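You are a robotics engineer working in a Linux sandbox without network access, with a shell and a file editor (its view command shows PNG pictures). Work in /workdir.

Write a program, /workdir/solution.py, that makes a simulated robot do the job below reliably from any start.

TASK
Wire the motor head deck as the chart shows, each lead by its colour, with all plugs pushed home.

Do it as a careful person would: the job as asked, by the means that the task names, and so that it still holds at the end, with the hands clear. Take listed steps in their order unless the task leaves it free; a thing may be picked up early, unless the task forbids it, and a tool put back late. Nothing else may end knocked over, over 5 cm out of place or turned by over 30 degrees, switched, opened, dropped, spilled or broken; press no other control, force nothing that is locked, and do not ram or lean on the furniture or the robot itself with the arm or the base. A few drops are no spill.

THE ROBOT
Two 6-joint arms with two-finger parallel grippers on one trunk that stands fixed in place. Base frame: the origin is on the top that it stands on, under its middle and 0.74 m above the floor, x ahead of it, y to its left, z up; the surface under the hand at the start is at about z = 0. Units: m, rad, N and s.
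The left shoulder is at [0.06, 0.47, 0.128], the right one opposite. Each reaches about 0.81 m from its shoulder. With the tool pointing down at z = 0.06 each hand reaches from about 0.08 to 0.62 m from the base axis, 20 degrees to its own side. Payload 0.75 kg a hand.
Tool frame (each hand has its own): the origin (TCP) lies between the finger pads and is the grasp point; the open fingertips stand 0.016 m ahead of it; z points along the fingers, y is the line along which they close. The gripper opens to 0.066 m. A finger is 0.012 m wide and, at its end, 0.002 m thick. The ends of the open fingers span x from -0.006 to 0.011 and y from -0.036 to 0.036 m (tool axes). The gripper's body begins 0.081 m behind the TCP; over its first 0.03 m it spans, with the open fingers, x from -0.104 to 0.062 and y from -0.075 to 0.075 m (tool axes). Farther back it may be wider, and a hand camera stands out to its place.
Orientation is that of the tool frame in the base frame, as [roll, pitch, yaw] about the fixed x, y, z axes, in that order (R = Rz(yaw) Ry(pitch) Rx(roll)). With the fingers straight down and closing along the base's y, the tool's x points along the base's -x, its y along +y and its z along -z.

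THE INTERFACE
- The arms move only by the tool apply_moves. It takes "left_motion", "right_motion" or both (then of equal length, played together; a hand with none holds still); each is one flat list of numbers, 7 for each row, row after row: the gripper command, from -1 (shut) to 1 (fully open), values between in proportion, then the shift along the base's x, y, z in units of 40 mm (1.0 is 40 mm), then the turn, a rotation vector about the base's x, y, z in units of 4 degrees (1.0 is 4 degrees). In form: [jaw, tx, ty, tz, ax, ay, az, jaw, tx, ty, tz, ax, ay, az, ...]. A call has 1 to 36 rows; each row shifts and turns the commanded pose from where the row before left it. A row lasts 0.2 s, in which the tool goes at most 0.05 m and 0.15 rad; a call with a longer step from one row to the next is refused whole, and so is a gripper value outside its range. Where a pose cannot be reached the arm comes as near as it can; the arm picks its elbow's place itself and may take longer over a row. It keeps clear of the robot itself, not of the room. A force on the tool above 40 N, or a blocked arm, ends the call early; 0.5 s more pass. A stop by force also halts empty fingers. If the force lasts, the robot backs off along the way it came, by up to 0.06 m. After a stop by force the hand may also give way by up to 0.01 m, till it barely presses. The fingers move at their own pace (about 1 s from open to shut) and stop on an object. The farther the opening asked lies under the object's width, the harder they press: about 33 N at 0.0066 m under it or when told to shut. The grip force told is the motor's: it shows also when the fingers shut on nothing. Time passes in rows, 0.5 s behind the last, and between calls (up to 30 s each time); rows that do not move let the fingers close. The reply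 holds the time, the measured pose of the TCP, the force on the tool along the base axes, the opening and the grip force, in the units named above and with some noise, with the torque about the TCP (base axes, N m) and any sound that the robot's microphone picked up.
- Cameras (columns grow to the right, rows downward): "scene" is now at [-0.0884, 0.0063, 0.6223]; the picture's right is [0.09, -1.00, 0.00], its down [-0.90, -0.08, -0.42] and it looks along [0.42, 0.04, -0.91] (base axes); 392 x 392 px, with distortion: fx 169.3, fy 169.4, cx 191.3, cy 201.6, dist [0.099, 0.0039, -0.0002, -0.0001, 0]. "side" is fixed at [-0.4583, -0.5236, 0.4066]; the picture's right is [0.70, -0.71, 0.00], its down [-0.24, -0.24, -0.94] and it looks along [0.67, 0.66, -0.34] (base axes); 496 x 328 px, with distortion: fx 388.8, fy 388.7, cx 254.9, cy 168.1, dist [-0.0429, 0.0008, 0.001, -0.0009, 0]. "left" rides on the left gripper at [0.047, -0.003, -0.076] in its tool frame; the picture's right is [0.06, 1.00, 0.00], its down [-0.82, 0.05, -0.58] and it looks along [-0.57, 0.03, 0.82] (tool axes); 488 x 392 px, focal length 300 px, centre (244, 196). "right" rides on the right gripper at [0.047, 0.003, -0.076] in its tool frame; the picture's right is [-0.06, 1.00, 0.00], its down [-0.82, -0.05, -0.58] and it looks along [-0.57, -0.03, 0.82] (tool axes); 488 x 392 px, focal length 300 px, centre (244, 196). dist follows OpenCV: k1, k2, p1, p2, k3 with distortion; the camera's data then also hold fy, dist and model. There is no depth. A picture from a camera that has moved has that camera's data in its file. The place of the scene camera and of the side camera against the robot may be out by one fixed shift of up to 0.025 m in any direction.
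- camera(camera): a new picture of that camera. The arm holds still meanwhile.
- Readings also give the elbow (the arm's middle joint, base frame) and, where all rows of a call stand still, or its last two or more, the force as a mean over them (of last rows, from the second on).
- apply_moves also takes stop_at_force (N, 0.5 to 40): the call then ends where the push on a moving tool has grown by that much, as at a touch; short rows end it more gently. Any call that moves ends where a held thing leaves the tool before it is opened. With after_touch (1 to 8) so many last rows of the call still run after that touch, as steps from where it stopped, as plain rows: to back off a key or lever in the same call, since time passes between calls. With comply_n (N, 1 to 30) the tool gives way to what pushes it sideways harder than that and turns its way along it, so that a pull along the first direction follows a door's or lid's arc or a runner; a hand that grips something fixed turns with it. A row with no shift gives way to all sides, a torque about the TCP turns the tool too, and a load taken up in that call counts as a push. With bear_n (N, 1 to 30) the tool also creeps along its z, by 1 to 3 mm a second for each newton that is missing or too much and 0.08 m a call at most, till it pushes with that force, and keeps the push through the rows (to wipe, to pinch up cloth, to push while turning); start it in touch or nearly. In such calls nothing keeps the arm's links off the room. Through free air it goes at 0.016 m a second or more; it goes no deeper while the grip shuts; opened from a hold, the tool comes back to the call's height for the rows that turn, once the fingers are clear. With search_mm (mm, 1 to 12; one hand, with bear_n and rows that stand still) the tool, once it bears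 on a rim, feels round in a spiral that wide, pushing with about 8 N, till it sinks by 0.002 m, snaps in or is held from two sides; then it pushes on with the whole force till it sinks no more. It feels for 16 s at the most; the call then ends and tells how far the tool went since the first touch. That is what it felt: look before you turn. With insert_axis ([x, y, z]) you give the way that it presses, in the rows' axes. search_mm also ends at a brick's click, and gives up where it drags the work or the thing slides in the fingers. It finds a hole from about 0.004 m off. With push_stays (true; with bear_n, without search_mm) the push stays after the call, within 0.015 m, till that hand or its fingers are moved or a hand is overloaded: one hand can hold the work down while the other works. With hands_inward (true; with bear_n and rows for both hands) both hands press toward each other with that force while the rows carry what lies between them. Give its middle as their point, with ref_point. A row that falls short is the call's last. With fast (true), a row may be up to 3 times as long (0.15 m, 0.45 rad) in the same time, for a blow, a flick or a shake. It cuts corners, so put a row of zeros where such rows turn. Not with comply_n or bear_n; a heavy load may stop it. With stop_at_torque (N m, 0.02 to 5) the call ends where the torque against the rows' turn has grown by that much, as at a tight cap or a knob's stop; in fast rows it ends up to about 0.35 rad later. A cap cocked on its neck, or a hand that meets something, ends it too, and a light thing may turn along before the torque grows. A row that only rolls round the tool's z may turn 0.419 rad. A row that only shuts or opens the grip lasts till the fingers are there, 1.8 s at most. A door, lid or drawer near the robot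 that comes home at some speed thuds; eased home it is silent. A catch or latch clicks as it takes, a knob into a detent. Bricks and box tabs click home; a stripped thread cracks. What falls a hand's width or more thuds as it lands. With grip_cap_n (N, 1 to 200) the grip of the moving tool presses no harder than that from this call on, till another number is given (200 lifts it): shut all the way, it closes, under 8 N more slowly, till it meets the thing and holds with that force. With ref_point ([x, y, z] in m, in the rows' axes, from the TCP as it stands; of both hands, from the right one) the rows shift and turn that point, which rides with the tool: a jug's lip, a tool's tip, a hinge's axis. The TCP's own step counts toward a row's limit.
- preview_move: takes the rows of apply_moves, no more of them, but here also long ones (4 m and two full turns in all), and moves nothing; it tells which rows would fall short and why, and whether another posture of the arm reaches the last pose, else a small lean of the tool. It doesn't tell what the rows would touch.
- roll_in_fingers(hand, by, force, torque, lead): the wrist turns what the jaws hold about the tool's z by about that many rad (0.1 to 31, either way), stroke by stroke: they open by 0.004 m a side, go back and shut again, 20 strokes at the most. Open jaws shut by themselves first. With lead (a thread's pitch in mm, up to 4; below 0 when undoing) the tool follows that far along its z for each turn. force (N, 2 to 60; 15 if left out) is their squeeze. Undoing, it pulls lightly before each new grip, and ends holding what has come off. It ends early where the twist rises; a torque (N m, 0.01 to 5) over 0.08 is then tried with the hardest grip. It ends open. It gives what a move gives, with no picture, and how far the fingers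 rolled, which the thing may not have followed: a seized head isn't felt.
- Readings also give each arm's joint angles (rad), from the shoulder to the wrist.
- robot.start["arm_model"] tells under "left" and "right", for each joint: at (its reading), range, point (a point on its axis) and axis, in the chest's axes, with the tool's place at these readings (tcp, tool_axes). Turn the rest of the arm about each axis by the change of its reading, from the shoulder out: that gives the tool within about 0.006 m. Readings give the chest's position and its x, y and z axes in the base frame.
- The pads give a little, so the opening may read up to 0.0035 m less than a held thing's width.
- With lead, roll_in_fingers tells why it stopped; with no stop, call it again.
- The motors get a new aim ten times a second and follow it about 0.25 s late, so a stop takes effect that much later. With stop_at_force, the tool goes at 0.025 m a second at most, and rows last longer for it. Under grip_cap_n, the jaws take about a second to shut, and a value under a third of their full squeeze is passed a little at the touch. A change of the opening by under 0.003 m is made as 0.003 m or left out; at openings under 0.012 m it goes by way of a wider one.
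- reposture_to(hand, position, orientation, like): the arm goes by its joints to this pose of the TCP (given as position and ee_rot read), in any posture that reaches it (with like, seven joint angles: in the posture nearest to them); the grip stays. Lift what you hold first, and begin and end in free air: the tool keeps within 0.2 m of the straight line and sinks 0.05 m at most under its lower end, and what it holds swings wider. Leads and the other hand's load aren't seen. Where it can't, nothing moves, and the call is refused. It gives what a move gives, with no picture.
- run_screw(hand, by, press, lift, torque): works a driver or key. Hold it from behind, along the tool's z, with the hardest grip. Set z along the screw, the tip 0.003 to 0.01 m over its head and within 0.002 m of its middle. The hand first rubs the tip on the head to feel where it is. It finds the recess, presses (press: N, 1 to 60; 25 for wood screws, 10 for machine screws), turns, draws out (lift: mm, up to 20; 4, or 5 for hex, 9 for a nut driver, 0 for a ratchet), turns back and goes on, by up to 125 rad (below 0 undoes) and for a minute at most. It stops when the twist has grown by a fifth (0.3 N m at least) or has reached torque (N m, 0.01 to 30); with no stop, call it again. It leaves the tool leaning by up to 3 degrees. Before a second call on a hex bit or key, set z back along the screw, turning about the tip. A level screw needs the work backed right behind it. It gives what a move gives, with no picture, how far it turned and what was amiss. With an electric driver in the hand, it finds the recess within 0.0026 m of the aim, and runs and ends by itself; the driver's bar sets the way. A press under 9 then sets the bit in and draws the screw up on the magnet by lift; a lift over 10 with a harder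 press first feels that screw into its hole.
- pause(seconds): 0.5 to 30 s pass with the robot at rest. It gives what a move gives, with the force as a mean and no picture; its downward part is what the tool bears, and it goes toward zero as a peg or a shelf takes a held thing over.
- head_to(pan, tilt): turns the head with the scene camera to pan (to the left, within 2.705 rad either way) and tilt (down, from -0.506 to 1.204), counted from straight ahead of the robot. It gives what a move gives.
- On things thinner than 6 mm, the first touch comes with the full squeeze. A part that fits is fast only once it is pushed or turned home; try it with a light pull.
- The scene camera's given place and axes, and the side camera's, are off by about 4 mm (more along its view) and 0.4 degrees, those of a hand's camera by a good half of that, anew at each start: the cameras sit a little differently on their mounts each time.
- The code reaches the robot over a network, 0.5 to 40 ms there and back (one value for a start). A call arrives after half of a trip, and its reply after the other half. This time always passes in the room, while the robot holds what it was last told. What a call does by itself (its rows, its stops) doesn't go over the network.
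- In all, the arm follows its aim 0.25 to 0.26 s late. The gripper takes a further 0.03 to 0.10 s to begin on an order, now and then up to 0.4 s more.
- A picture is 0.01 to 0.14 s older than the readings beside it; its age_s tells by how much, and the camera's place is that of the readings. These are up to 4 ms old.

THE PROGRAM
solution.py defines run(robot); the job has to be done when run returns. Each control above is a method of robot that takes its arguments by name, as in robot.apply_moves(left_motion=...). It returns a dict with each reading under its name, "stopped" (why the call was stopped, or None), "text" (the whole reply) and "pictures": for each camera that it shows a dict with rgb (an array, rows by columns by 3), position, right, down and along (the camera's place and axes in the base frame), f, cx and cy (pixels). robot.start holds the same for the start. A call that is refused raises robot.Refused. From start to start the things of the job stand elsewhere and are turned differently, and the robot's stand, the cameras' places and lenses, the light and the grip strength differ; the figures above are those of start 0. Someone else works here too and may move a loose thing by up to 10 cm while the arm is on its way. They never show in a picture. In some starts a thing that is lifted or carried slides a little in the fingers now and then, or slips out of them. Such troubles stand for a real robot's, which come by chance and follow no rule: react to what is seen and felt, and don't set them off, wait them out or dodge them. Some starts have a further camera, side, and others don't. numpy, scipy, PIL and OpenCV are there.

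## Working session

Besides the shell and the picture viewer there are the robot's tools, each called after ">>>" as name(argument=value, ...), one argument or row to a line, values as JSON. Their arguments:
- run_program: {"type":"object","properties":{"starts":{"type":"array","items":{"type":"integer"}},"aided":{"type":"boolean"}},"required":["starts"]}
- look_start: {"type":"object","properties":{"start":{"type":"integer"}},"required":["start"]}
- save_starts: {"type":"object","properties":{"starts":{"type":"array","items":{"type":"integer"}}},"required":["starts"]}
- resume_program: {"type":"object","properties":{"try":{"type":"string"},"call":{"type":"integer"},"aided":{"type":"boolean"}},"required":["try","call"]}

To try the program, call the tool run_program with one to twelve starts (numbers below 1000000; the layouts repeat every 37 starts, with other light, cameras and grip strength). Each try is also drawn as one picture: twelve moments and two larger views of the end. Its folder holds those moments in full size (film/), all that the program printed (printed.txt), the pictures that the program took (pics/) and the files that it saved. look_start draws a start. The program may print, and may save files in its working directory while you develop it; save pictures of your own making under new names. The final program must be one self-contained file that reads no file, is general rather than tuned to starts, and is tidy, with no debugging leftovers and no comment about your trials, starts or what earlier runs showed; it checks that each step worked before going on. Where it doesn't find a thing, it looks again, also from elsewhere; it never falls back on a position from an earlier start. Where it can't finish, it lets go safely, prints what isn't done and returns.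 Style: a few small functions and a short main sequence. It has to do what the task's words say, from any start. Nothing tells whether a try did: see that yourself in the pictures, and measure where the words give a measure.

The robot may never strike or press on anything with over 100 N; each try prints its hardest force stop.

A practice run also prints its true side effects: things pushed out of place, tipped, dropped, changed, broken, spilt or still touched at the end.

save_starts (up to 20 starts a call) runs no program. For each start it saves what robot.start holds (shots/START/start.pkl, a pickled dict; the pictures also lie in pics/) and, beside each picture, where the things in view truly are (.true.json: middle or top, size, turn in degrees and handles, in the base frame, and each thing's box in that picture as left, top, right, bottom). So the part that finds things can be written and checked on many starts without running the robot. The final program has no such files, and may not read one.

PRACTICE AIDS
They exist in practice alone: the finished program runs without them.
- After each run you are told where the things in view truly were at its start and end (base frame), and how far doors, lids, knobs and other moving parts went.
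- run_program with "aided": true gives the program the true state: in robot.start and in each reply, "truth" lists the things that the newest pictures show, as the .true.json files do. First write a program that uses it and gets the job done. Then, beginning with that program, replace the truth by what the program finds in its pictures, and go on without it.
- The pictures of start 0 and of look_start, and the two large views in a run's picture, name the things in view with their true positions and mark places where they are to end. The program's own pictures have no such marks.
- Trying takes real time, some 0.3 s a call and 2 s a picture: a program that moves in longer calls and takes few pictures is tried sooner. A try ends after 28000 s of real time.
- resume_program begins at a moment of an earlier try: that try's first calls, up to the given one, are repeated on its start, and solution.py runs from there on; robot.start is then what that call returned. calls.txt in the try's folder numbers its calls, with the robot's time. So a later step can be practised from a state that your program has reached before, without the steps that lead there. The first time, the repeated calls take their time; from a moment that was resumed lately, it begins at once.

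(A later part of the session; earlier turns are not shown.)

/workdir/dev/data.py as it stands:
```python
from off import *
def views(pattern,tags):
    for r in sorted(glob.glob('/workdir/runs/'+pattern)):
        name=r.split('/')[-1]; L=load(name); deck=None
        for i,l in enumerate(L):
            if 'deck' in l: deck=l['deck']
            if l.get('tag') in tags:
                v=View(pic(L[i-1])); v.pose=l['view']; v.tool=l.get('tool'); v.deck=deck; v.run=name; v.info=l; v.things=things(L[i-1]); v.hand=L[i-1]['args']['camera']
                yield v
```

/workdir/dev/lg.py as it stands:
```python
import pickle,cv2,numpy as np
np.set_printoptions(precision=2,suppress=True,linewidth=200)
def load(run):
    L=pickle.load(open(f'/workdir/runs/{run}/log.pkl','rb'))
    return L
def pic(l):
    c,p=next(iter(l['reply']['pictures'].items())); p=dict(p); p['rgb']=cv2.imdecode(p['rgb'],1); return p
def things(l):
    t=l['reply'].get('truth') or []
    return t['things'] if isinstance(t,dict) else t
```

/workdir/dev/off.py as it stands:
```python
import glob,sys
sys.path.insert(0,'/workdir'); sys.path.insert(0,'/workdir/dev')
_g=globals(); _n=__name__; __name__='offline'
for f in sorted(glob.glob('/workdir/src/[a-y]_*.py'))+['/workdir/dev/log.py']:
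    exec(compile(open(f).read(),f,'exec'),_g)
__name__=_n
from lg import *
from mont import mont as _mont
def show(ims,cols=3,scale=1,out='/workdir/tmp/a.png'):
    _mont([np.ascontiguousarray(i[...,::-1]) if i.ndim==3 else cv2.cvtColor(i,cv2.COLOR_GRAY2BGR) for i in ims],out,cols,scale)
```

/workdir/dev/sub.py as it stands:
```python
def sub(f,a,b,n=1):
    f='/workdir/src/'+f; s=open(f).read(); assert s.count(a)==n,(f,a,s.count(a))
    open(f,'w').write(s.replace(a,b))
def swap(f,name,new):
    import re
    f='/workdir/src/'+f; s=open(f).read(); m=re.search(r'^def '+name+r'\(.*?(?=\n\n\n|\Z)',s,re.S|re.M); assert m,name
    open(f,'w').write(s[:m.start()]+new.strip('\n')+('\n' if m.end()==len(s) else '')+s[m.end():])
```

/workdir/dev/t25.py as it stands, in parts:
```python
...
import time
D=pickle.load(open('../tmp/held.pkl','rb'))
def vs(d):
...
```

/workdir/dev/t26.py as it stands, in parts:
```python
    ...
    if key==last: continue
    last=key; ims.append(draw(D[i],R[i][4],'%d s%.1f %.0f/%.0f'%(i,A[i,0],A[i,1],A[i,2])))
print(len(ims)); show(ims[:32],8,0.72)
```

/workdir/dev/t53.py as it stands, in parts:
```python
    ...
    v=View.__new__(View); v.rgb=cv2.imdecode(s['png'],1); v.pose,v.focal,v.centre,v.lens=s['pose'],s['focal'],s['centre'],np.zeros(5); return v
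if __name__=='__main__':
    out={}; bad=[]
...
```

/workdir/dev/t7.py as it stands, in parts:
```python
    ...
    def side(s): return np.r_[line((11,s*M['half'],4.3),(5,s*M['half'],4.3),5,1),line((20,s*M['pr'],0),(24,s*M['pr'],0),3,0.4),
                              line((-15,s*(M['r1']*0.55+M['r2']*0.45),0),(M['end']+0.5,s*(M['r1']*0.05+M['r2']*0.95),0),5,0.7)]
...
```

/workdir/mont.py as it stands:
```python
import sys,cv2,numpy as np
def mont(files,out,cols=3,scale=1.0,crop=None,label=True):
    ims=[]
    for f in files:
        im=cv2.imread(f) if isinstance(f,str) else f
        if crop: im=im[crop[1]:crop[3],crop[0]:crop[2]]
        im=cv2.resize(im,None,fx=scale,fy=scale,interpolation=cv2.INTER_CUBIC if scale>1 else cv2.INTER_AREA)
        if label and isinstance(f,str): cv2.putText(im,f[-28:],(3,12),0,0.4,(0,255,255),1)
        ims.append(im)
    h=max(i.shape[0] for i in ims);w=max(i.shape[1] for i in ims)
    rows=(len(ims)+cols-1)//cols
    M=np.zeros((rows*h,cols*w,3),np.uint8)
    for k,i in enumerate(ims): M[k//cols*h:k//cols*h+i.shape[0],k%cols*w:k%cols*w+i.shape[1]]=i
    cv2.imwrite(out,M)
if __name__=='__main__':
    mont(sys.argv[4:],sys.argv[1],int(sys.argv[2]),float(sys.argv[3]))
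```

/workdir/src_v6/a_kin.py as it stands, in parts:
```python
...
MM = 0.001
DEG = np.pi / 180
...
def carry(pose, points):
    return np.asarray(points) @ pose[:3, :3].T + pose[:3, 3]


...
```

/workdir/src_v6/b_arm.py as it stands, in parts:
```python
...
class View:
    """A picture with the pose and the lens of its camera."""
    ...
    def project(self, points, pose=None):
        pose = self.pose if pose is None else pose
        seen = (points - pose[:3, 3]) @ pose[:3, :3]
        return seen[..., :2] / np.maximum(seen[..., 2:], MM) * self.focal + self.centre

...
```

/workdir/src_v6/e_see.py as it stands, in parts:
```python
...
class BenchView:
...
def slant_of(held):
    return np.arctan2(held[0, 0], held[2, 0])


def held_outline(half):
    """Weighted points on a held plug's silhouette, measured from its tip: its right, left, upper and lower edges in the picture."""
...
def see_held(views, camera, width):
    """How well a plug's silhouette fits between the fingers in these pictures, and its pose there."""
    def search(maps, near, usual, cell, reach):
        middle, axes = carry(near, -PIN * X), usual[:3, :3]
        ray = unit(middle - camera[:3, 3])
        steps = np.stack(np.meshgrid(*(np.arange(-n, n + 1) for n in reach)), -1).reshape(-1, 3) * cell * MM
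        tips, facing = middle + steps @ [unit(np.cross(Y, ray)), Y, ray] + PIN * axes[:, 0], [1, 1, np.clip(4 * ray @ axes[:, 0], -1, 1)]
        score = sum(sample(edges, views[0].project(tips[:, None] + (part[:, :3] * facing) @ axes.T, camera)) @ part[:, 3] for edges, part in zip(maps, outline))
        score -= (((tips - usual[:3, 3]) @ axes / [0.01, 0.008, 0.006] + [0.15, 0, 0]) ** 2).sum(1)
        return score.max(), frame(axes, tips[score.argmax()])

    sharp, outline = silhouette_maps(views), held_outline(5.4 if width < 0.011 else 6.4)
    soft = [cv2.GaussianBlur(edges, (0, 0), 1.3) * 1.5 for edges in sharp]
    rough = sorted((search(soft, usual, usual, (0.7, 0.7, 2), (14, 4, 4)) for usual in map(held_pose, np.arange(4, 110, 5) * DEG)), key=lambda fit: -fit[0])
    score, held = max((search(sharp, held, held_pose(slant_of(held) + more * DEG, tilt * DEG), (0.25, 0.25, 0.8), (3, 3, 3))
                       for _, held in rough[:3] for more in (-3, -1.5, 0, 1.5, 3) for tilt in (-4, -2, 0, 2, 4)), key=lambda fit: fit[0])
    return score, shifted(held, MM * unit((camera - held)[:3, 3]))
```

```bash
cd /workdir; p(){ echo "--- $1"; awk -F'#' -v a=$2 -v b=$3 '{split($2,w," "); if (w[1]>=a && w[1]<=b) print}' runs/$1/notes.txt | cut -c1-230; }; p 037_start3 200 229; p 037_start2 380 425; p 037_start1 495 521; p 037_start22 415 452; cd dev; cat > t83.py <<'E'
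# crops of camera pictures: RUN:FROM:TO ...
from off import *
ims=[]
for a in sys.argv[1:]:
    r,f,t=a.split(':'); L=load(r); calls=[l for l in L if 'call' in l]
    for n in range(int(f),int(t)+1):
        l=calls[n-1]
        if l['call']=='camera':
            im=cv2.resize((255*(View(pic(l)).rgb/255.)**0.7).astype('u1')[10:250,164:324],None,fx=1.5,fy=1.5,interpolation=cv2.INTER_CUBIC)
            cv2.putText(im,'%s #%d'%(r.replace('start',''),n),(4,352),0,0.6,(255,0,255),2); ims.append(im)
show(ims,8,1)
E
python3 t83.py 037_start3:215:262 037_start7:222:247 037_start2:395:456 037_start1:508:545 037_start22:432:490
```

```text
--- 037_start3
 295.3 #201 brown hover 0.87 [0.54 0.29] 84
 300.2 #207 down [ 0.94  0.49 -0.8 ] lean 15
 301.6 #208 width 12.5
 315.3 #215 swing 107 [1.56 1.6  0.26] [ 0.3 -1.8 -1.9]
 318.7 #220 held 4.4 slant 21 slid [ 0.15 -0.01 -1.52] true slant 18 dz -3.2
 320.0 #222 held 4.2 slant 21 slid [ 0.5  -0.01 -1.4 ] true slant 18 dz -3.5
 321.4 #224 held 4.4 slant 21 slid [ 0.5  -0.01 -1.4 ] true slant 18 dz -4.4
 321.4 #224 route 30
 321.4 #224 beyond [75]
 339.9 #229 over SWITCH IN 0.93 [0.  1.6] (array([187., -31.,  88.]), 0.0, 3)
--- 037_start2
 538.2 #381 blue hover 0.95 [ 0.23 -0.98] 109
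 542.1 #386 down [-1.74 -0.02 -5.85] lean 22
 544.3 #388 width 9.9
 554.5 #393 swing 107 [ 1.65 -0.98 -0.36] [ 1.9 -2.4 -1.4]
 557.6 #398 held 4.5 slant 18 slid [0.84 0.24 1.14] true slant 29 dz 5.4
 559.0 #400 held 4.4 slant 16 slid [0.8  0.24 1.63] true slant 29 dz 5.1
 560.3 #402 held 4.5 slant 16 slid [0.8  0.24 1.63] true slant 29 dz 5.4
 560.3 #402 route 0
 560.3 #402 beyond []
 580.2 #408 over BOARD N 0.98 [-0.8  0. ] (array([312., -93.,  74.]), 26.0, 12)
 590.5 #414 probe NO  [-1.3  -1.69  4.16] [-0.17 -0.86  3.92] [-0.14 -1.58 13.2 ] (array([312., -94.,  64.]), 24.0, 5)
 594.2 #419 probe NO  [-1.04  2.52  4.05] [-0.89  2.59  3.93] [-2.9   1.37 14.2 ] (array([309., -96.,  64.]), 24.0, 5)
 597.8 #424 probe NO  [-2.03 -2.21  3.63] [-2.22 -2.19  4.49] [-0.86 -0.72  7.8 ] (array([314., -97.,  64.]), 23.0, 3)
--- 037_start1
 642.3 #495 lane [107. 100.  93.] [-96.36 206.64]
 642.3 #495 ===== blue MAINS N misses 0
 642.3 #495 survey blue [(0.92, [-110.0, 282.0], -148, 0.04)]
 644.7 #499 blue hover 0.95 [0.47 0.19] -146
 647.3 #502 down [0.73 0.23 1.02] lean 30
 648.6 #503 width 9.9
 658.3 #509 swing 107 [-1.56  0.19  0.03] [ 0.8  0.9 -1.4]
 661.7 #514 held 5.2 slant 31 slid [-2.34  0.68 -1.12] true slant 31 dz -0.3
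 661.7 #514 route 60
 682.0 #521 over MAINS N 0.96 [1.  0.2] (array([298., 173.,  77.]), -82.0, 6)
--- 037_start22
 582.3 #417 down [ 1.71  0.32 -0.97] lean 22
 583.6 #418 width 9.9
 593.4 #423 swing 107 [ 0.1   1.58 -0.25] [ 1.6 -0.1 -1.5]
 596.1 #428 held 5.0 slant 24 slid [-2.48 -0.23  0.08] true slant 24 dz -1.6
 596.1 #428 route 40
 596.1 #428 beyond []
 615.1 #433 over BOARD N 0.96 [-0.6  0.6] (array([305., -89.,  79.]), 155.0, 1)
 627.5 #442 probe NO  [-0.29  0.54  4.09] [ 0.77 -1.18 -1.27] [ 4.   -2.94  4.7 ] [ 0.75 -1.18 -1.14] [ 5.71 -2.33  7.2 ] [ 0.73 -1.22 -1.21] [ 4.64 -1.96  6.5 ] [ 0.52 -0.92 -0.88] [ 4.85 -3.3   9.8 ] (array([305., -88.,  64.]), 
 631.9 #448 probe NO  [-1.14  0.14  1.2 ] [-0.88 -0.92 -1.65] [ 2.54 -1.76  8.5 ] [-1.87 -0.44 -2.44] [-0.58  0.27  8.6 ] (array([307., -89.,  63.]), 155.0, 1)
```

View /workdir/tmp/a.png

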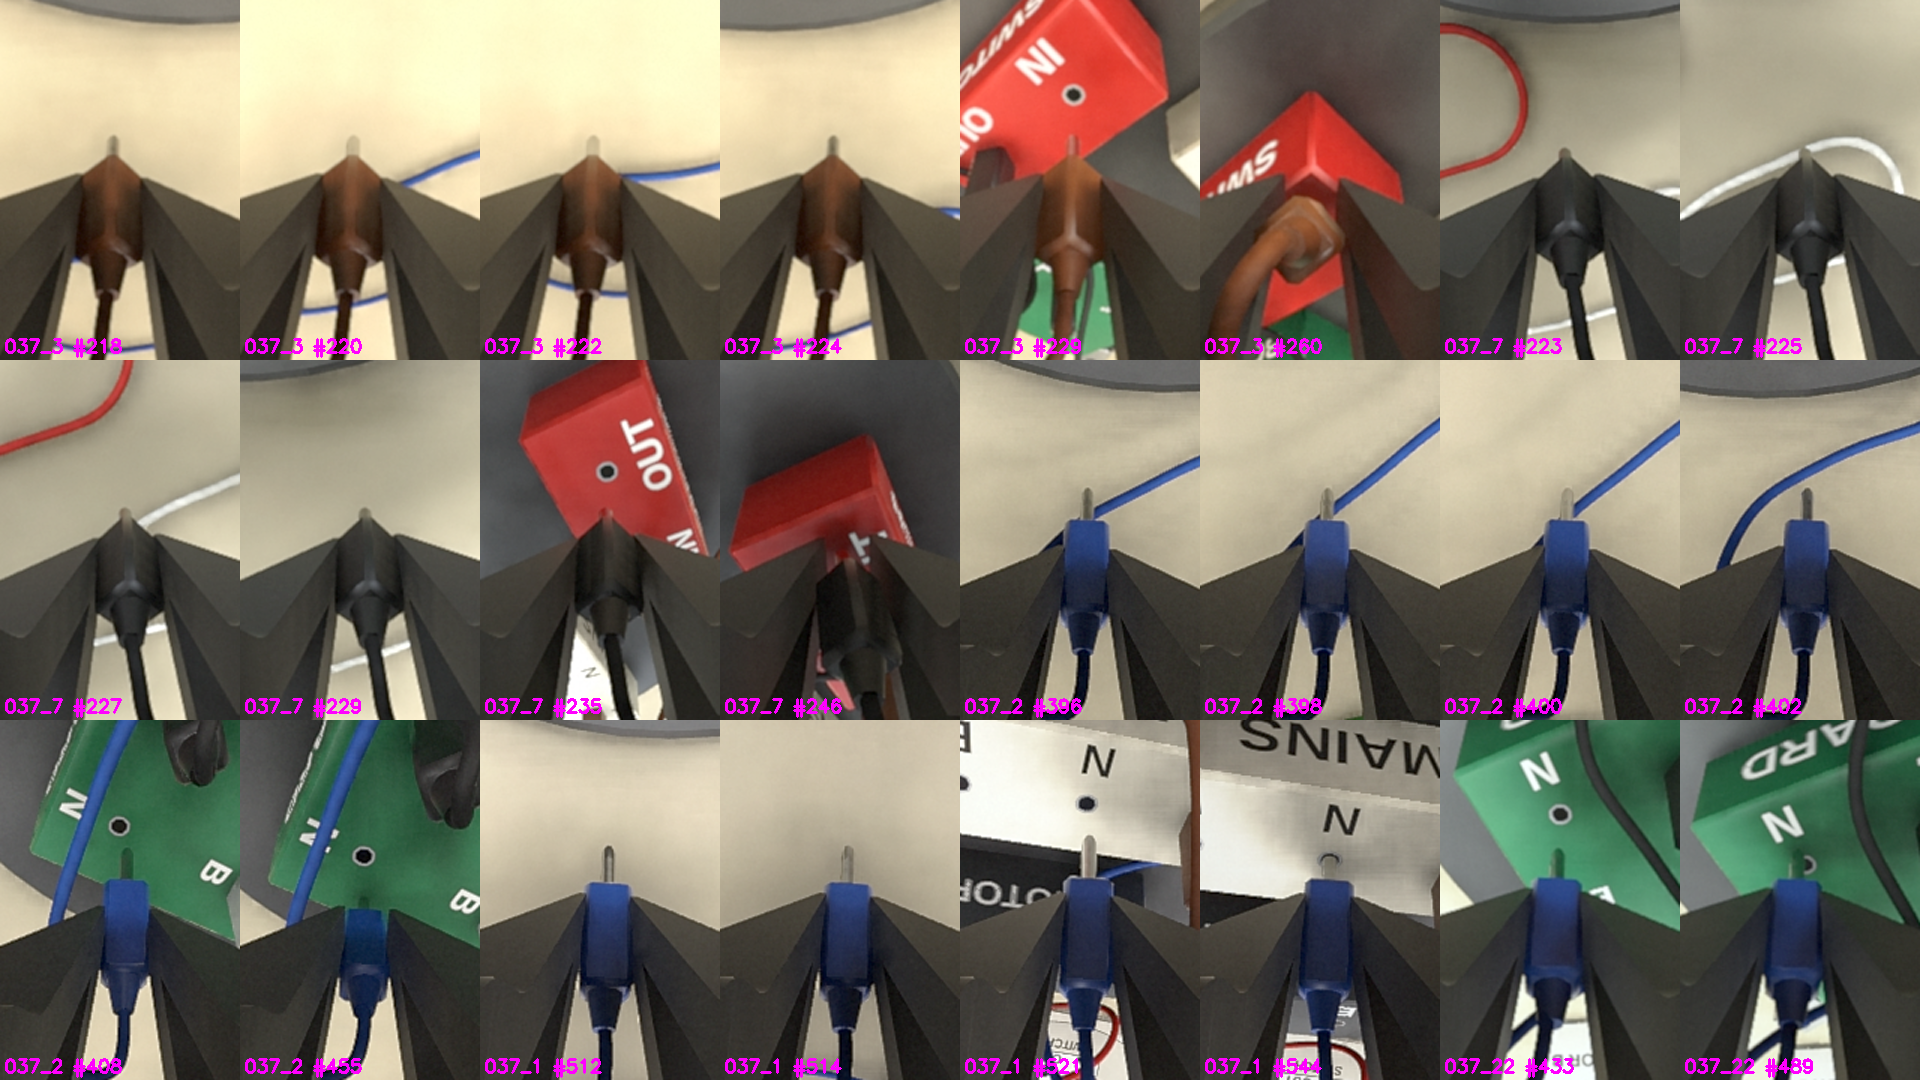

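```bash
cd /workdir/dev; cat > t84.py <<'E'
import glob,re,sys,numpy as np
np.set_printoptions(precision=1,suppress=True,linewidth=200)
R=[]
for f in sorted(sum((glob.glob('/workdir/runs/%s_*/notes.txt'%p) for p in sys.argv[1:]),[])):
    held=None; w=None; n=0; down=None
    for l in open(f):
        if ' width ' in l: w=float(l.split()[-1])
        if ' down ' in l: down=[float(x) for x in re.search(r'\[(.*?)\]',l).group(1).split()]
        m=re.search(r'#(\d+) held (\S+) slant (\S+) slid \[(.*?)\] (?:true slant (\S+) dz (\S+))?',l)
        if m: held=(float(m[2]),float(m[3]),float(m[5] or 'nan'),float(m[6] or 'nan'),int(m[1]),float(m[4].split()[0])); n=0
        if ' probe ' in l: n+=1
        if (' HOME' in l or ' FAILED' in l) and held:
            R.append((f.split('/')[-2],w,*held,n,' HOME' in l,*down)); held=None
A=np.array([r[1:] for r in R],float); w,score,slant,ts,dz,call,slid,n,ok,dx,dy,ddz=A.T
print(len(A),'fail',(ok==0).sum())
for name,v,edges in(('slant',slant,[0,15,18,21,25,30,35,40,90]),('score',score,[0,4,4.3,4.6,5,5.5,9])):
  for roll in(0,1):
    for a,b in zip(edges,edges[1:]):
        m=(v>=a)&(v<b)&((w>11)==roll)
        if m.any(): print(name,'rolled' if roll else 'flat',a,b,'n',m.sum(),'fail',(ok[m]==0).sum(),'probes %.1f'%n[m].mean(),'slant err %.1f±%.1f'%(np.nanmean((slant-ts)[m]),np.nanstd((slant-ts)[m])),'dz %.1f±%.1f'%(np.nanmean(dz[m]),np.nanstd(dz[m])))
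for r in R:
    if not r[9] or r[8]>4: print(r)
E
python3 t84.py 027 029 030 037 2>/dev/null
```

```text
438 fail 27
slant flat 15 18 n 1 fail 1 probes 9.0 slant err -13.0±0.0 dz 5.4±0.0
slant flat 18 21 n 1 fail 0 probes 1.0 slant err 1.0±0.0 dz -0.4±0.0
slant flat 21 25 n 56 fail 1 probes 1.5 slant err 0.6±0.9 dz -0.3±0.9
slant flat 25 30 n 128 fail 3 probes 1.3 slant err 0.6±0.8 dz -0.1±0.8
slant flat 30 35 n 83 fail 4 probes 1.5 slant err 0.6±0.9 dz 0.2±1.0
slant flat 35 40 n 41 fail 1 probes 1.6 slant err 0.5±0.8 dz 0.6±1.0
slant flat 40 90 n 4 fail 1 probes 3.2 slant err -8.3±9.0 dz 0.5±0.4
slant rolled 0 15 n 4 fail 1 probes 2.0 slant err -0.8±3.6 dz -6.5±8.0
slant rolled 15 18 n 1 fail 0 probes 1.0 slant err -1.0±0.0 dz 0.2±0.0
slant rolled 18 21 n 4 fail 3 probes 5.0 slant err -0.7±4.1 dz -1.5±2.7
slant rolled 21 25 n 39 fail 3 probes 1.7 slant err 1.1±2.2 dz -0.9±1.5
slant rolled 25 30 n 32 fail 6 probes 2.0 slant err 2.3±1.2 dz -1.5±1.0
slant rolled 30 35 n 31 fail 3 probes 2.1 slant err 4.5±6.4 dz -1.4±2.3
slant rolled 35 40 n 8 fail 0 probes 1.8 slant err 3.0±0.8 dz -2.1±0.5
slant rolled 40 90 n 5 fail 0 probes 1.6 slant err 20.8±21.9 dz 3.5±2.7
score flat 0 4 n 1 fail 0 probes 1.0 slant err -1.0±0.0 dz 0.7±0.0
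score flat 4 4.3 n 1 fail 0 probes 1.0 slant err 2.0±0.0 dz -0.3±0.0
score flat 4.3 4.6 n 4 fail 1 probes 4.0 slant err -3.0±5.8 dz 1.2±2.4
score flat 4.6 5 n 13 fail 1 probes 1.7 slant err -1.2±6.0 dz -0.1±0.7
score flat 5 5.5 n 72 fail 3 probes 1.4 slant err 0.7±1.0 dz -0.2±0.9
score flat 5.5 9 n 223 fail 6 probes 1.4 slant err 0.5±0.8 dz 0.1±1.0
score rolled 0 4 n 5 fail 1 probes 2.4 slant err -0.5±3.5 dz -4.1±9.3
score rolled 4 4.3 n 10 fail 3 probes 2.2 slant err 4.5±10.2 dz 0.1±2.6
score rolled 4.3 4.6 n 26 fail 7 probes 1.9 slant err 3.7±8.6 dz -1.6±2.0
score rolled 4.6 5 n 30 fail 4 probes 2.3 slant err 4.8±9.3 dz -1.6±2.5
score rolled 5 5.5 n 33 fail 1 probes 2.0 slant err 1.6±2.1 dz -1.2±1.3
score rolled 5.5 9 n 20 fail 0 probes 1.3 slant err 1.1±1.1 dz -0.4±1.1
('027_start10', 9.9, 5.7, 26.0, 25.0, -0.3, 290, -2.61, 3, False, 0.1, 0.82, 1.23)
('027_start10', 12.5, 4.5, 26.0, 23.0, -1.9, 367, -0.95, 3, False, 0.3, -0.23, 0.85)
('027_start11', 10.1, 4.8, 43.0, 64.0, -0.1, 423, -2.83, 9, False, 0.82, 0.36, 1.51)
('027_start11', 12.6, 4.5, 24.0, 22.0, -2.8, 621, -0.18, 1, False, 0.38, -1.04, 0.72)
('027_start12', 12.5, 4.6, 21.0, 28.0, -0.6, 130, -1.57, 7, False, -0.3, -1.17, 0.36)
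('027_start12', 10.1, 5.4, 34.0, 32.0, 0.1, 339, -3.01, 1, False, 0.71, 0.35, 2.22)
('027_start4', 12.399999999999999, 4.8, 26.0, 22.0, -2.6, 321, -1.13, 9, True, -0.45, 1.49, 1.25)
('027_start4', 9.9, 5.8, 28.0, 28.0, 1.0, 415, -3.0, 5, False, 0.81, 0.15, 0.96)
('027_start4', 12.399999999999999, 5.1, 33.0, 29.0, -3.0, 587, -2.17, 6, True, -0.28, 2.19, 2.53)
('027_start5', 12.200000000000001, 5.0, 27.0, 26.0, -1.4, 602, -0.04, 5, False, 0.08, -0.4, -0.79)
('027_start7', 12.5, 4.5, 19.0, nan, nan, 412, -2.16, 9, False, 0.49, -0.31, -0.26)
('027_start7', 9.9, 6.0, 31.0, 29.0, -1.1, 647, -2.54, 5, False, -0.47, -0.38, 2.17)
('027_start9', 10.0, 5.6, 26.0, 26.0, -1.0, 282, -2.01, 2, False, 0.95, 0.01, 1.06)
('027_start9', 12.5, 4.6, 27.0, nan, nan, 617, -1.07, 1, False, -0.93, 1.02, 0.92)
('027_start9', 12.5, 4.1, 29.0, nan, nan, 645, -7.75, 1, False, -0.93, 1.02, 0.92)
('027_start9', 12.5, 4.2, 31.0, nan, nan, 671, -7.85, 3, False, -0.93, 1.02, 0.92)
('027_start9', 12.5, 3.5, 32.0, nan, nan, 711, -11.54, 2, False, -0.93, 1.02, 0.92)
('029_start13', 12.5, 4.6, 26.0, 23.0, -2.9, 403, -0.46, 9, False, -1.25, 0.41, 0.94)
('029_start13', 12.5, 4.8, 28.0, 24.0, -2.9, 468, -0.98, 5, True, -1.25, 0.41, 0.94)
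('029_start13', 12.5, 5.3, 36.0, nan, nan, 656, -2.29, 6, True, -0.07, 0.39, 1.76)
('029_start16', 9.9, 5.9, 32.0, 32.0, -0.1, 193, -2.44, 8, True, -0.02, -0.39, 0.75)
('029_start17', 12.6, 5.0, 21.0, 27.0, 0.8, 403, 0.07, 7, True, -0.43, -0.13, -0.87)
('029_start17', 12.5, 4.7, 27.0, nan, nan, 644, -2.64, 1, False, 1.38, 2.12, 0.3)
('029_start17', 10.0, 5.7, 36.0, nan, nan, 697, -4.77, 7, True, 0.97, -0.5, 0.24)
('029_start19', 12.399999999999999, 4.3, 18.0, 24.0, 0.1, 149, 0.56, 9, False, 0.0, 0.1, -0.87)
('029_start19', 9.9, 5.8, 34.0, nan, nan, 632, -2.6, 2, False, 1.95, 1.18, -0.6)
('030_start16', 12.399999999999999, 4.0, 31.0, 0.0, 6.6, 619, 1.02, 9, False, 0.61, 0.84, -2.14)
('030_start7', 12.5, 4.5, 18.0, 14.0, -5.2, 133, 1.47, 1, False, -0.28, -1.13, -0.77)
('037_start1', 9.9, 5.2, 31.0, 31.0, -0.3, 514, -2.34, 3, False, 0.73, 0.23, 1.02)
('037_start2', 9.9, 4.5, 16.0, 29.0, 5.4, 402, 0.8, 9, False, -1.74, -0.02, -5.85)
('037_start22', 9.9, 5.0, 24.0, 24.0, -1.6, 428, -2.48, 9, False, 1.71, 0.32, -0.97)
('037_start23', 9.799999999999999, 5.7, 38.0, nan, nan, 835, -1.93, 9, False, -0.19, -0.88, 0.44)
('037_start3', 12.5, 4.4, 21.0, 18.0, -4.4, 224, 0.5, 4, False, 0.94, 0.49, -0.8)
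('037_start7', 12.5, 4.4, 13.0, 9.0, -6.0, 229, -2.16, 1, False, 2.79, 0.29, 0.15)
```

```bash
cd /workdir/dev; cat > t85.py <<'E'
# dataset of held measurements (groups of pivoted views with truth)
from data import *
out=[]
for r in sorted(glob.glob('/workdir/runs/02[7-9]_*')+glob.glob('/workdir/runs/03[07]_*')):
    name=r.split('/')[-1]
    try: L=load(name)
    except Exception: continue
    n=0
    for i,l in enumerate(L):
        if 'call' in l:
            n+=1
            if l['call']=='apply_moves': last=l['reply']
        if l.get('tag')=='pivoted':
            hand=L[i-1]['args']['camera']
            if l['n']==1: g=dict(run=name,call=n,colour=l['colour'],pics=[],true=[],mount=l['mount'],w=last[hand+'_gripper_width']); out.append(g)
            p=next(iter(L[i-1]['reply']['pictures'].values())); g['pics'].append(p)
            P=[t for t in things(L[i-1]) if t['name']==l['colour']+' bullet plug']
            if P:
                t=min(P,key=lambda t:np.linalg.norm(t['centre']-l['tool'][:3,3]))
                if np.linalg.norm(t['centre']-l['tool'][:3,3])<0.035 and t.get('tilt') is not None:
                    g['true'].append(np.r_[carry(np.linalg.inv(l['tool']),t['centre']),t['tilt']*DEG-np.arcsin(l['tool'][2,0])])
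pickle.dump([g for g in out if len(g['pics'])>1],open('../tmp/held.pkl','wb')); print(len(out),sum(g['w']>0.011 for g in out),sum(bool(g['true']) for g in out))
E
python3 t85.py; cat > t86.py <<'E'
from off import *
G=pickle.load(open('../tmp/held.pkl','rb'))
def vs(g,n=None): return [View(dict(p,rgb=cv2.imdecode(p['rgb'],1))) for p in g['pics'][:n]]
if __name__=='__main__':
    ims=[]
    for g in [g for g in G if g['w']>0.011 and g['true']][::5][:18]:
        V=vs(g); s,h=see_held(V,g['mount'],g['w']); t=np.mean(g['true'],0)
        k=4; im=cv2.resize((255*(V[0].rgb/255.)**0.6).astype('u1')[70:220,204:284],None,fx=k,fy=k,interpolation=cv2.INTER_CUBIC)
        for part,c in zip(held_outline(6.4),[(255,0,0),(255,0,0),(0,255,0),(255,255,0)]):
            for p in V[0].project(carry(h,part[:,:3]),g['mount']): cv2.circle(im,tuple(((p+0.5-[204,70])*k).astype(int).tolist()),2,c,-1)
        cv2.putText(im,'%.1f %.0f/%.0f'%(s,slant_of(h)/DEG,t[3]/DEG),(4,590),0,0.8,(255,0,255),2); ims.append(im)
    show(ims,6,1)
E
python3 t86.py
```

```text
484 107 395
```

View /workdir/tmp/a.png

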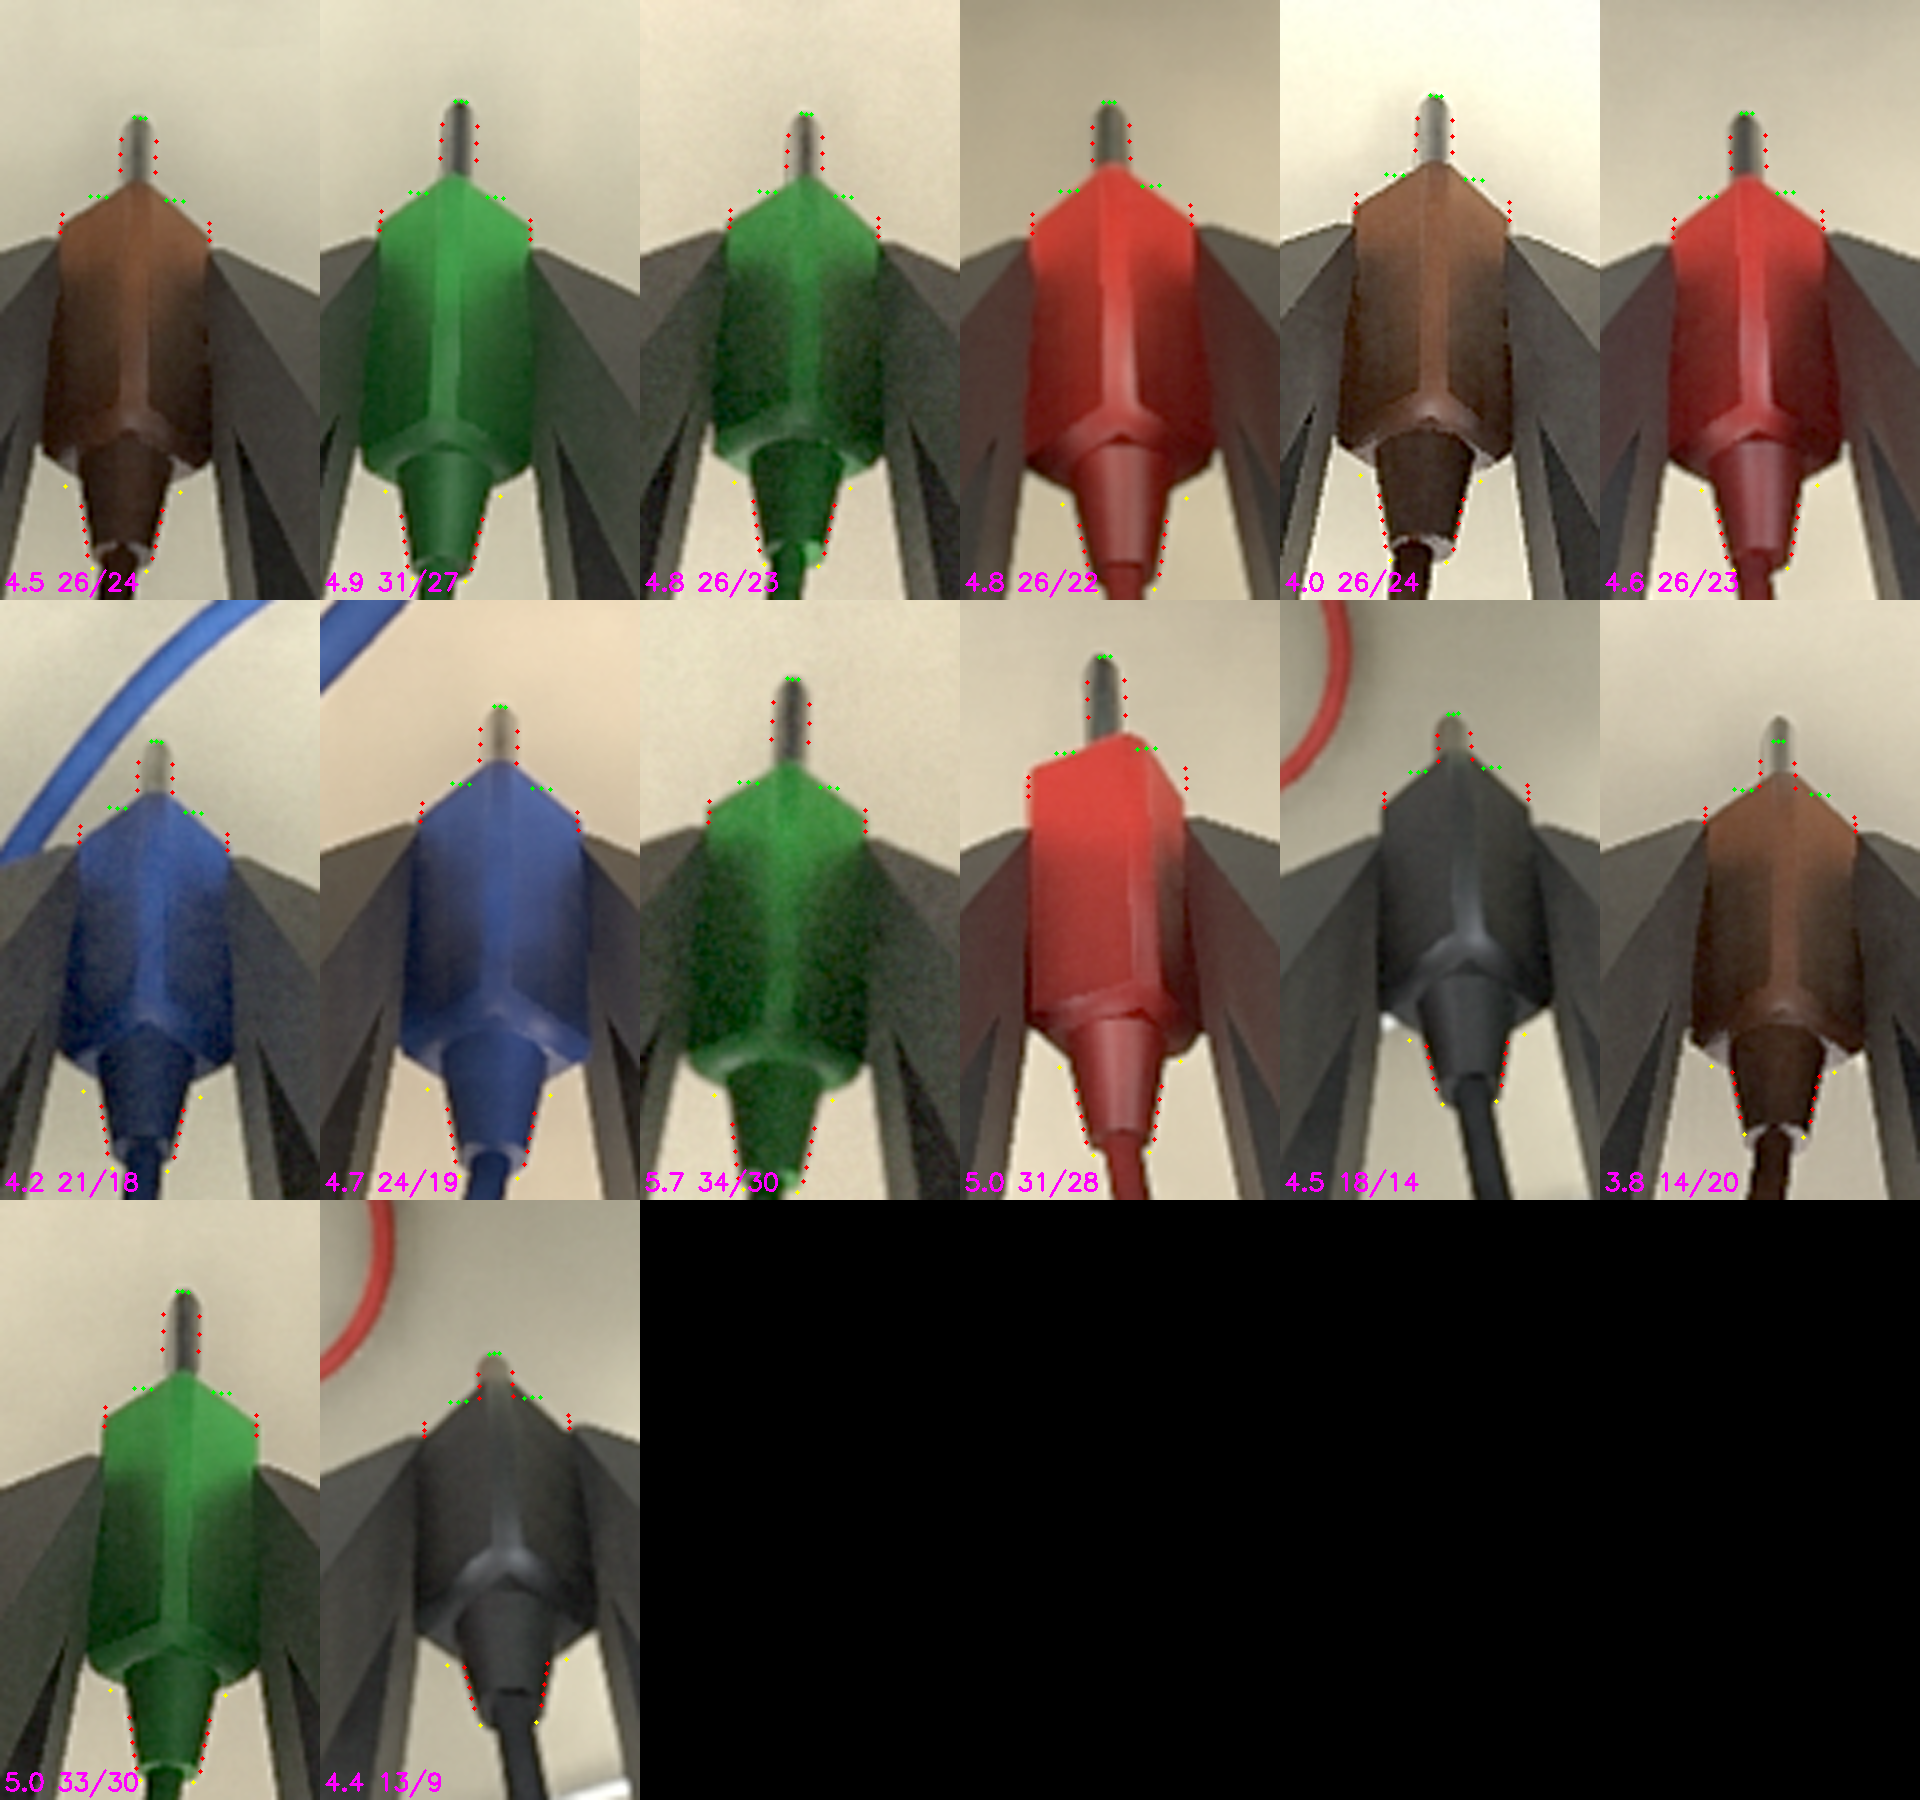

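```bash
cd /workdir/dev; cat > t87.py <<'E'
from t86 import *
import off
def line(start, end, count, weight):
    return np.c_[np.linspace(start, end, count) * MM, np.full(count, weight / count)]
def make(side,up,low,half):
    def f(_):
        right, left = (np.r_[line((side[0], half * s, side[2]), (side[1], half * s, side[2]), 3, 0.4), line((-6, 1.65 * s, 0), (-2, 1.65 * s, 0), 3, 0.6),
                         line((-42, 3.2 * s, 0), (-46.3, 2.5 * s, 0), 5, 0.7)] for s in (-1, 1))
        upper = np.r_[line((-14.3, -4.6, up[0]), (-14.3, -2.2, up[1]), 3, 0.75), line((-14.3, 4.6, up[0]), (-14.3, 2.2, up[1]), 3, 0.75),
                  line((-0.3, -0.5, 1.2), (-0.3, 0.5, 1.2), 3, 1.2)]
        lower = np.r_[line((low[0], -low[1], low[2]), (low[0], low[1], low[2]), 2, 0.8), line((-46.8, -2.1, -1.3), (-46.8, 2.1, -1.3), 2, 0.6)]
        return right, left, upper, lower
    return f
orig=off.held_outline; maps0=off.silhouette_maps
def ev(name,GG,f):
    off.held_outline=f; R=[]
    for g in GG:
        if 'V' not in g: V=vs(g); g['V']=V[:1]; g['M']=maps0(V)
        off.silhouette_maps=lambda v:g['M']
        s,h=off.see_held(g['V'],g['mount'],g['w']); t=np.mean(g['true'],0)
        tip=t[:3]+0.0235*np.array([np.sin(t[3]),0,np.cos(t[3])])
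        R.append(np.r_[s,(slant_of(h)-t[3])/DEG,(h[:3,3]-tip)@h[:3,:3]/MM])
    R=np.array(R); m=np.median(R,0); print(name,'n',len(R),'median',m,'mad',1.48*np.median(abs(R-m),0),'bad',(abs(R[:,1])>5).sum(),(abs(R[:,4])>2.5).sum(),flush=True); return R
if __name__=='__main__':
    flat=[g for g in G if g['w']<0.011 and g['true']][::4]; rolled=[g for g in G if g['w']>0.011 and g['true']]
    ev('flat',flat,orig); ev('rolled',rolled,orig)
    for up in (6.8,7.2,7.6):
        for low in ((-38.3,4.8,-1.5),(-38.3,4.8,-2.3)):
            ev((up,low),rolled,make((-15,-16.5,1),(up-4.6,up-2.2),low,6.6))
E
time python3 t87.py
```

```text
flat n 82 median [ 5.59  0.31 -0.01  0.34  0.02] mad [0.55 0.92 1.36 3.39 1.69] bad 1 18
rolled n 68 median [ 4.67  2.48  0.83  0.87 -1.14] mad [0.44 1.5  1.14 3.7  2.62] bad 6 26
(6.8, (-38.3, 4.8, -1.5)) n 68 median [ 5.3  -0.18 -0.67  1.1   0.63] mad [0.51 1.01 1.21 3.47 2.45] bad 3 19
(6.8, (-38.3, 4.8, -2.3)) n 68 median [ 5.44 -0.49 -0.56  1.1   0.39] mad [0.53 0.78 1.2  3.31 2.46] bad 3 17
(7.2, (-38.3, 4.8, -1.5)) n 68 median [ 5.45  0.51 -0.35  1.09  0.13] mad [0.49 0.7  1.19 3.47 2.67] bad 2 19
(7.2, (-38.3, 4.8, -2.3)) n 68 median [ 5.57  0.41 -0.27  1.07  0.  ] mad [0.47 0.76 1.04 3.33 2.55] bad 1 23
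(7.6, (-38.3, 4.8, -1.5)) n 68 median [ 5.54  1.32  0.13  1.06 -0.33] mad [0.47 0.94 1.02 3.21 2.61] bad 1 22
(7.6, (-38.3, 4.8, -2.3)) n 68 median [ 5.63  1.09  0.37  0.93 -0.46] mad [0.47 0.92 1.23 3.55 2.57] bad 1 23
real	1m28.781s
user	1m27.416s
sys	0m0.979s
```

```bash
cd /workdir/dev; cat sub.py; python3 - <<'E'
from sub import *
swap('e_see.py','held_outline','''def held_outline(on_edge):
    """Weighted points on the silhouette of a plug held by its faces or its edges, measured from its tip: right, left, upper and lower."""
    def line(start, end, count, weight):
        return np.c_[np.linspace(start, end, count) * MM, np.full(count, weight / count)]

    half, flank, outer, inner, heel = (6.6, 1, 3.1, 4.7, -2.3) if on_edge else (5.4, 4, 5.2, 5.2, -3.5)
    right, left = (np.r_[line((-15.5, half * s, flank), (-17.5, half * s, flank), 3, 0.4), line((-6, 1.65 * s, 0), (-2, 1.65 * s, 0), 3, 0.6),
                         line((-42, 3.2 * s, 0), (-46.3, 2.5 * s, 0), 5, 0.7)] for s in (-1, 1))
    upper = np.r_[line((-14.3, -4, outer), (-14.3, -2.4, inner), 3, 0.75), line((-14.3, 4, outer), (-14.3, 2.4, inner), 3, 0.75),
                  line((-0.3, -0.5, 1.2), (-0.3, 0.5, 1.2), 3, 1.2)]
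    lower = np.r_[line((-38.3, -4.8, heel), (-38.3, 4.8, heel), 2, 0.8), line((-46.8, -2.1, -1.3), (-46.8, 2.1, -1.3), 2, 0.6)]
    return right, left, upper, lower
''')
sub('e_see.py','held_outline(5.4 if width < 0.011 else 6.4)','held_outline(width > 0.011)')
E
cat > t88.py <<'E'
from t87 import *
GG=[g for g in G if g['true']]
flat=[g for g in GG if g['w']<0.011]; rolled=[g for g in GG if g['w']>0.011]
ims=[]
for name,S in(('flat',flat),('rolled',rolled)):
    R=ev(name,S,orig)
    print(np.histogram(R[:,0],[0,3.4,4,4.5,5,5.5,9])[0])
    for g,r in zip(S,R):
        if abs(r[1])>3.5 or r[0]<4.4:
            off.silhouette_maps=lambda v:g['M']; V=g['V']; s,h=off.see_held(V,g['mount'],g['w']); t=np.mean(g['true'],0)
            k=3; im=cv2.resize((255*(V[0].rgb/255.)**0.6).astype('u1')[50:240,204:284],None,fx=k,fy=k,interpolation=cv2.INTER_CUBIC)
            for part,c in zip(orig(g['w']>0.011),[(255,0,0),(255,0,0),(0,255,0),(255,255,0)]):
                for p in V[0].project(carry(h,part[:,:3]),g['mount']): cv2.circle(im,tuple(((p+0.5-[204,50])*k).astype(int).tolist()),2,c,-1)
            cv2.putText(im,'%.1f %.0f/%.0f'%(s,slant_of(h)/DEG,t[3]/DEG),(4,560),0,0.8,(255,0,255),2); cv2.putText(im,g['run'].replace('start','')+' %d'%g['call'],(4,24),0,0.8,(255,0,255),2); ims.append(im)
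show(ims[:24],8,1)
E
time python3 t88.py
```

```text
def sub(f,a,b,n=1):
    f='/workdir/src/'+f; s=open(f).read(); assert s.count(a)==n,(f,a,s.count(a))
    open(f,'w').write(s.replace(a,b))
def swap(f,name,new):
    import re
    f='/workdir/src/'+f; s=open(f).read(); m=re.search(r'^def '+name+r'\(.*?(?=\n\n\n|\Z)',s,re.S|re.M); assert m,name
    open(f,'w').write(s[:m.start()]+new.strip('\n')+('\n' if m.end()==len(s) else '')+s[m.end():])
flat n 326 median [5.62 0.47 0.22 0.72 0.06] mad [0.46 0.77 1.24 3.82 1.93] bad 5 84
[  3   2   3  20  95 203]
rolled n 68 median [ 5.5   0.09 -0.28  1.07  0.03] mad [0.47 0.88 1.22 3.21 2.62] bad 1 19
[ 0  0  4  9 21 34]
real	1m13.466s
user	1m11.059s
sys	0m2.113s
```

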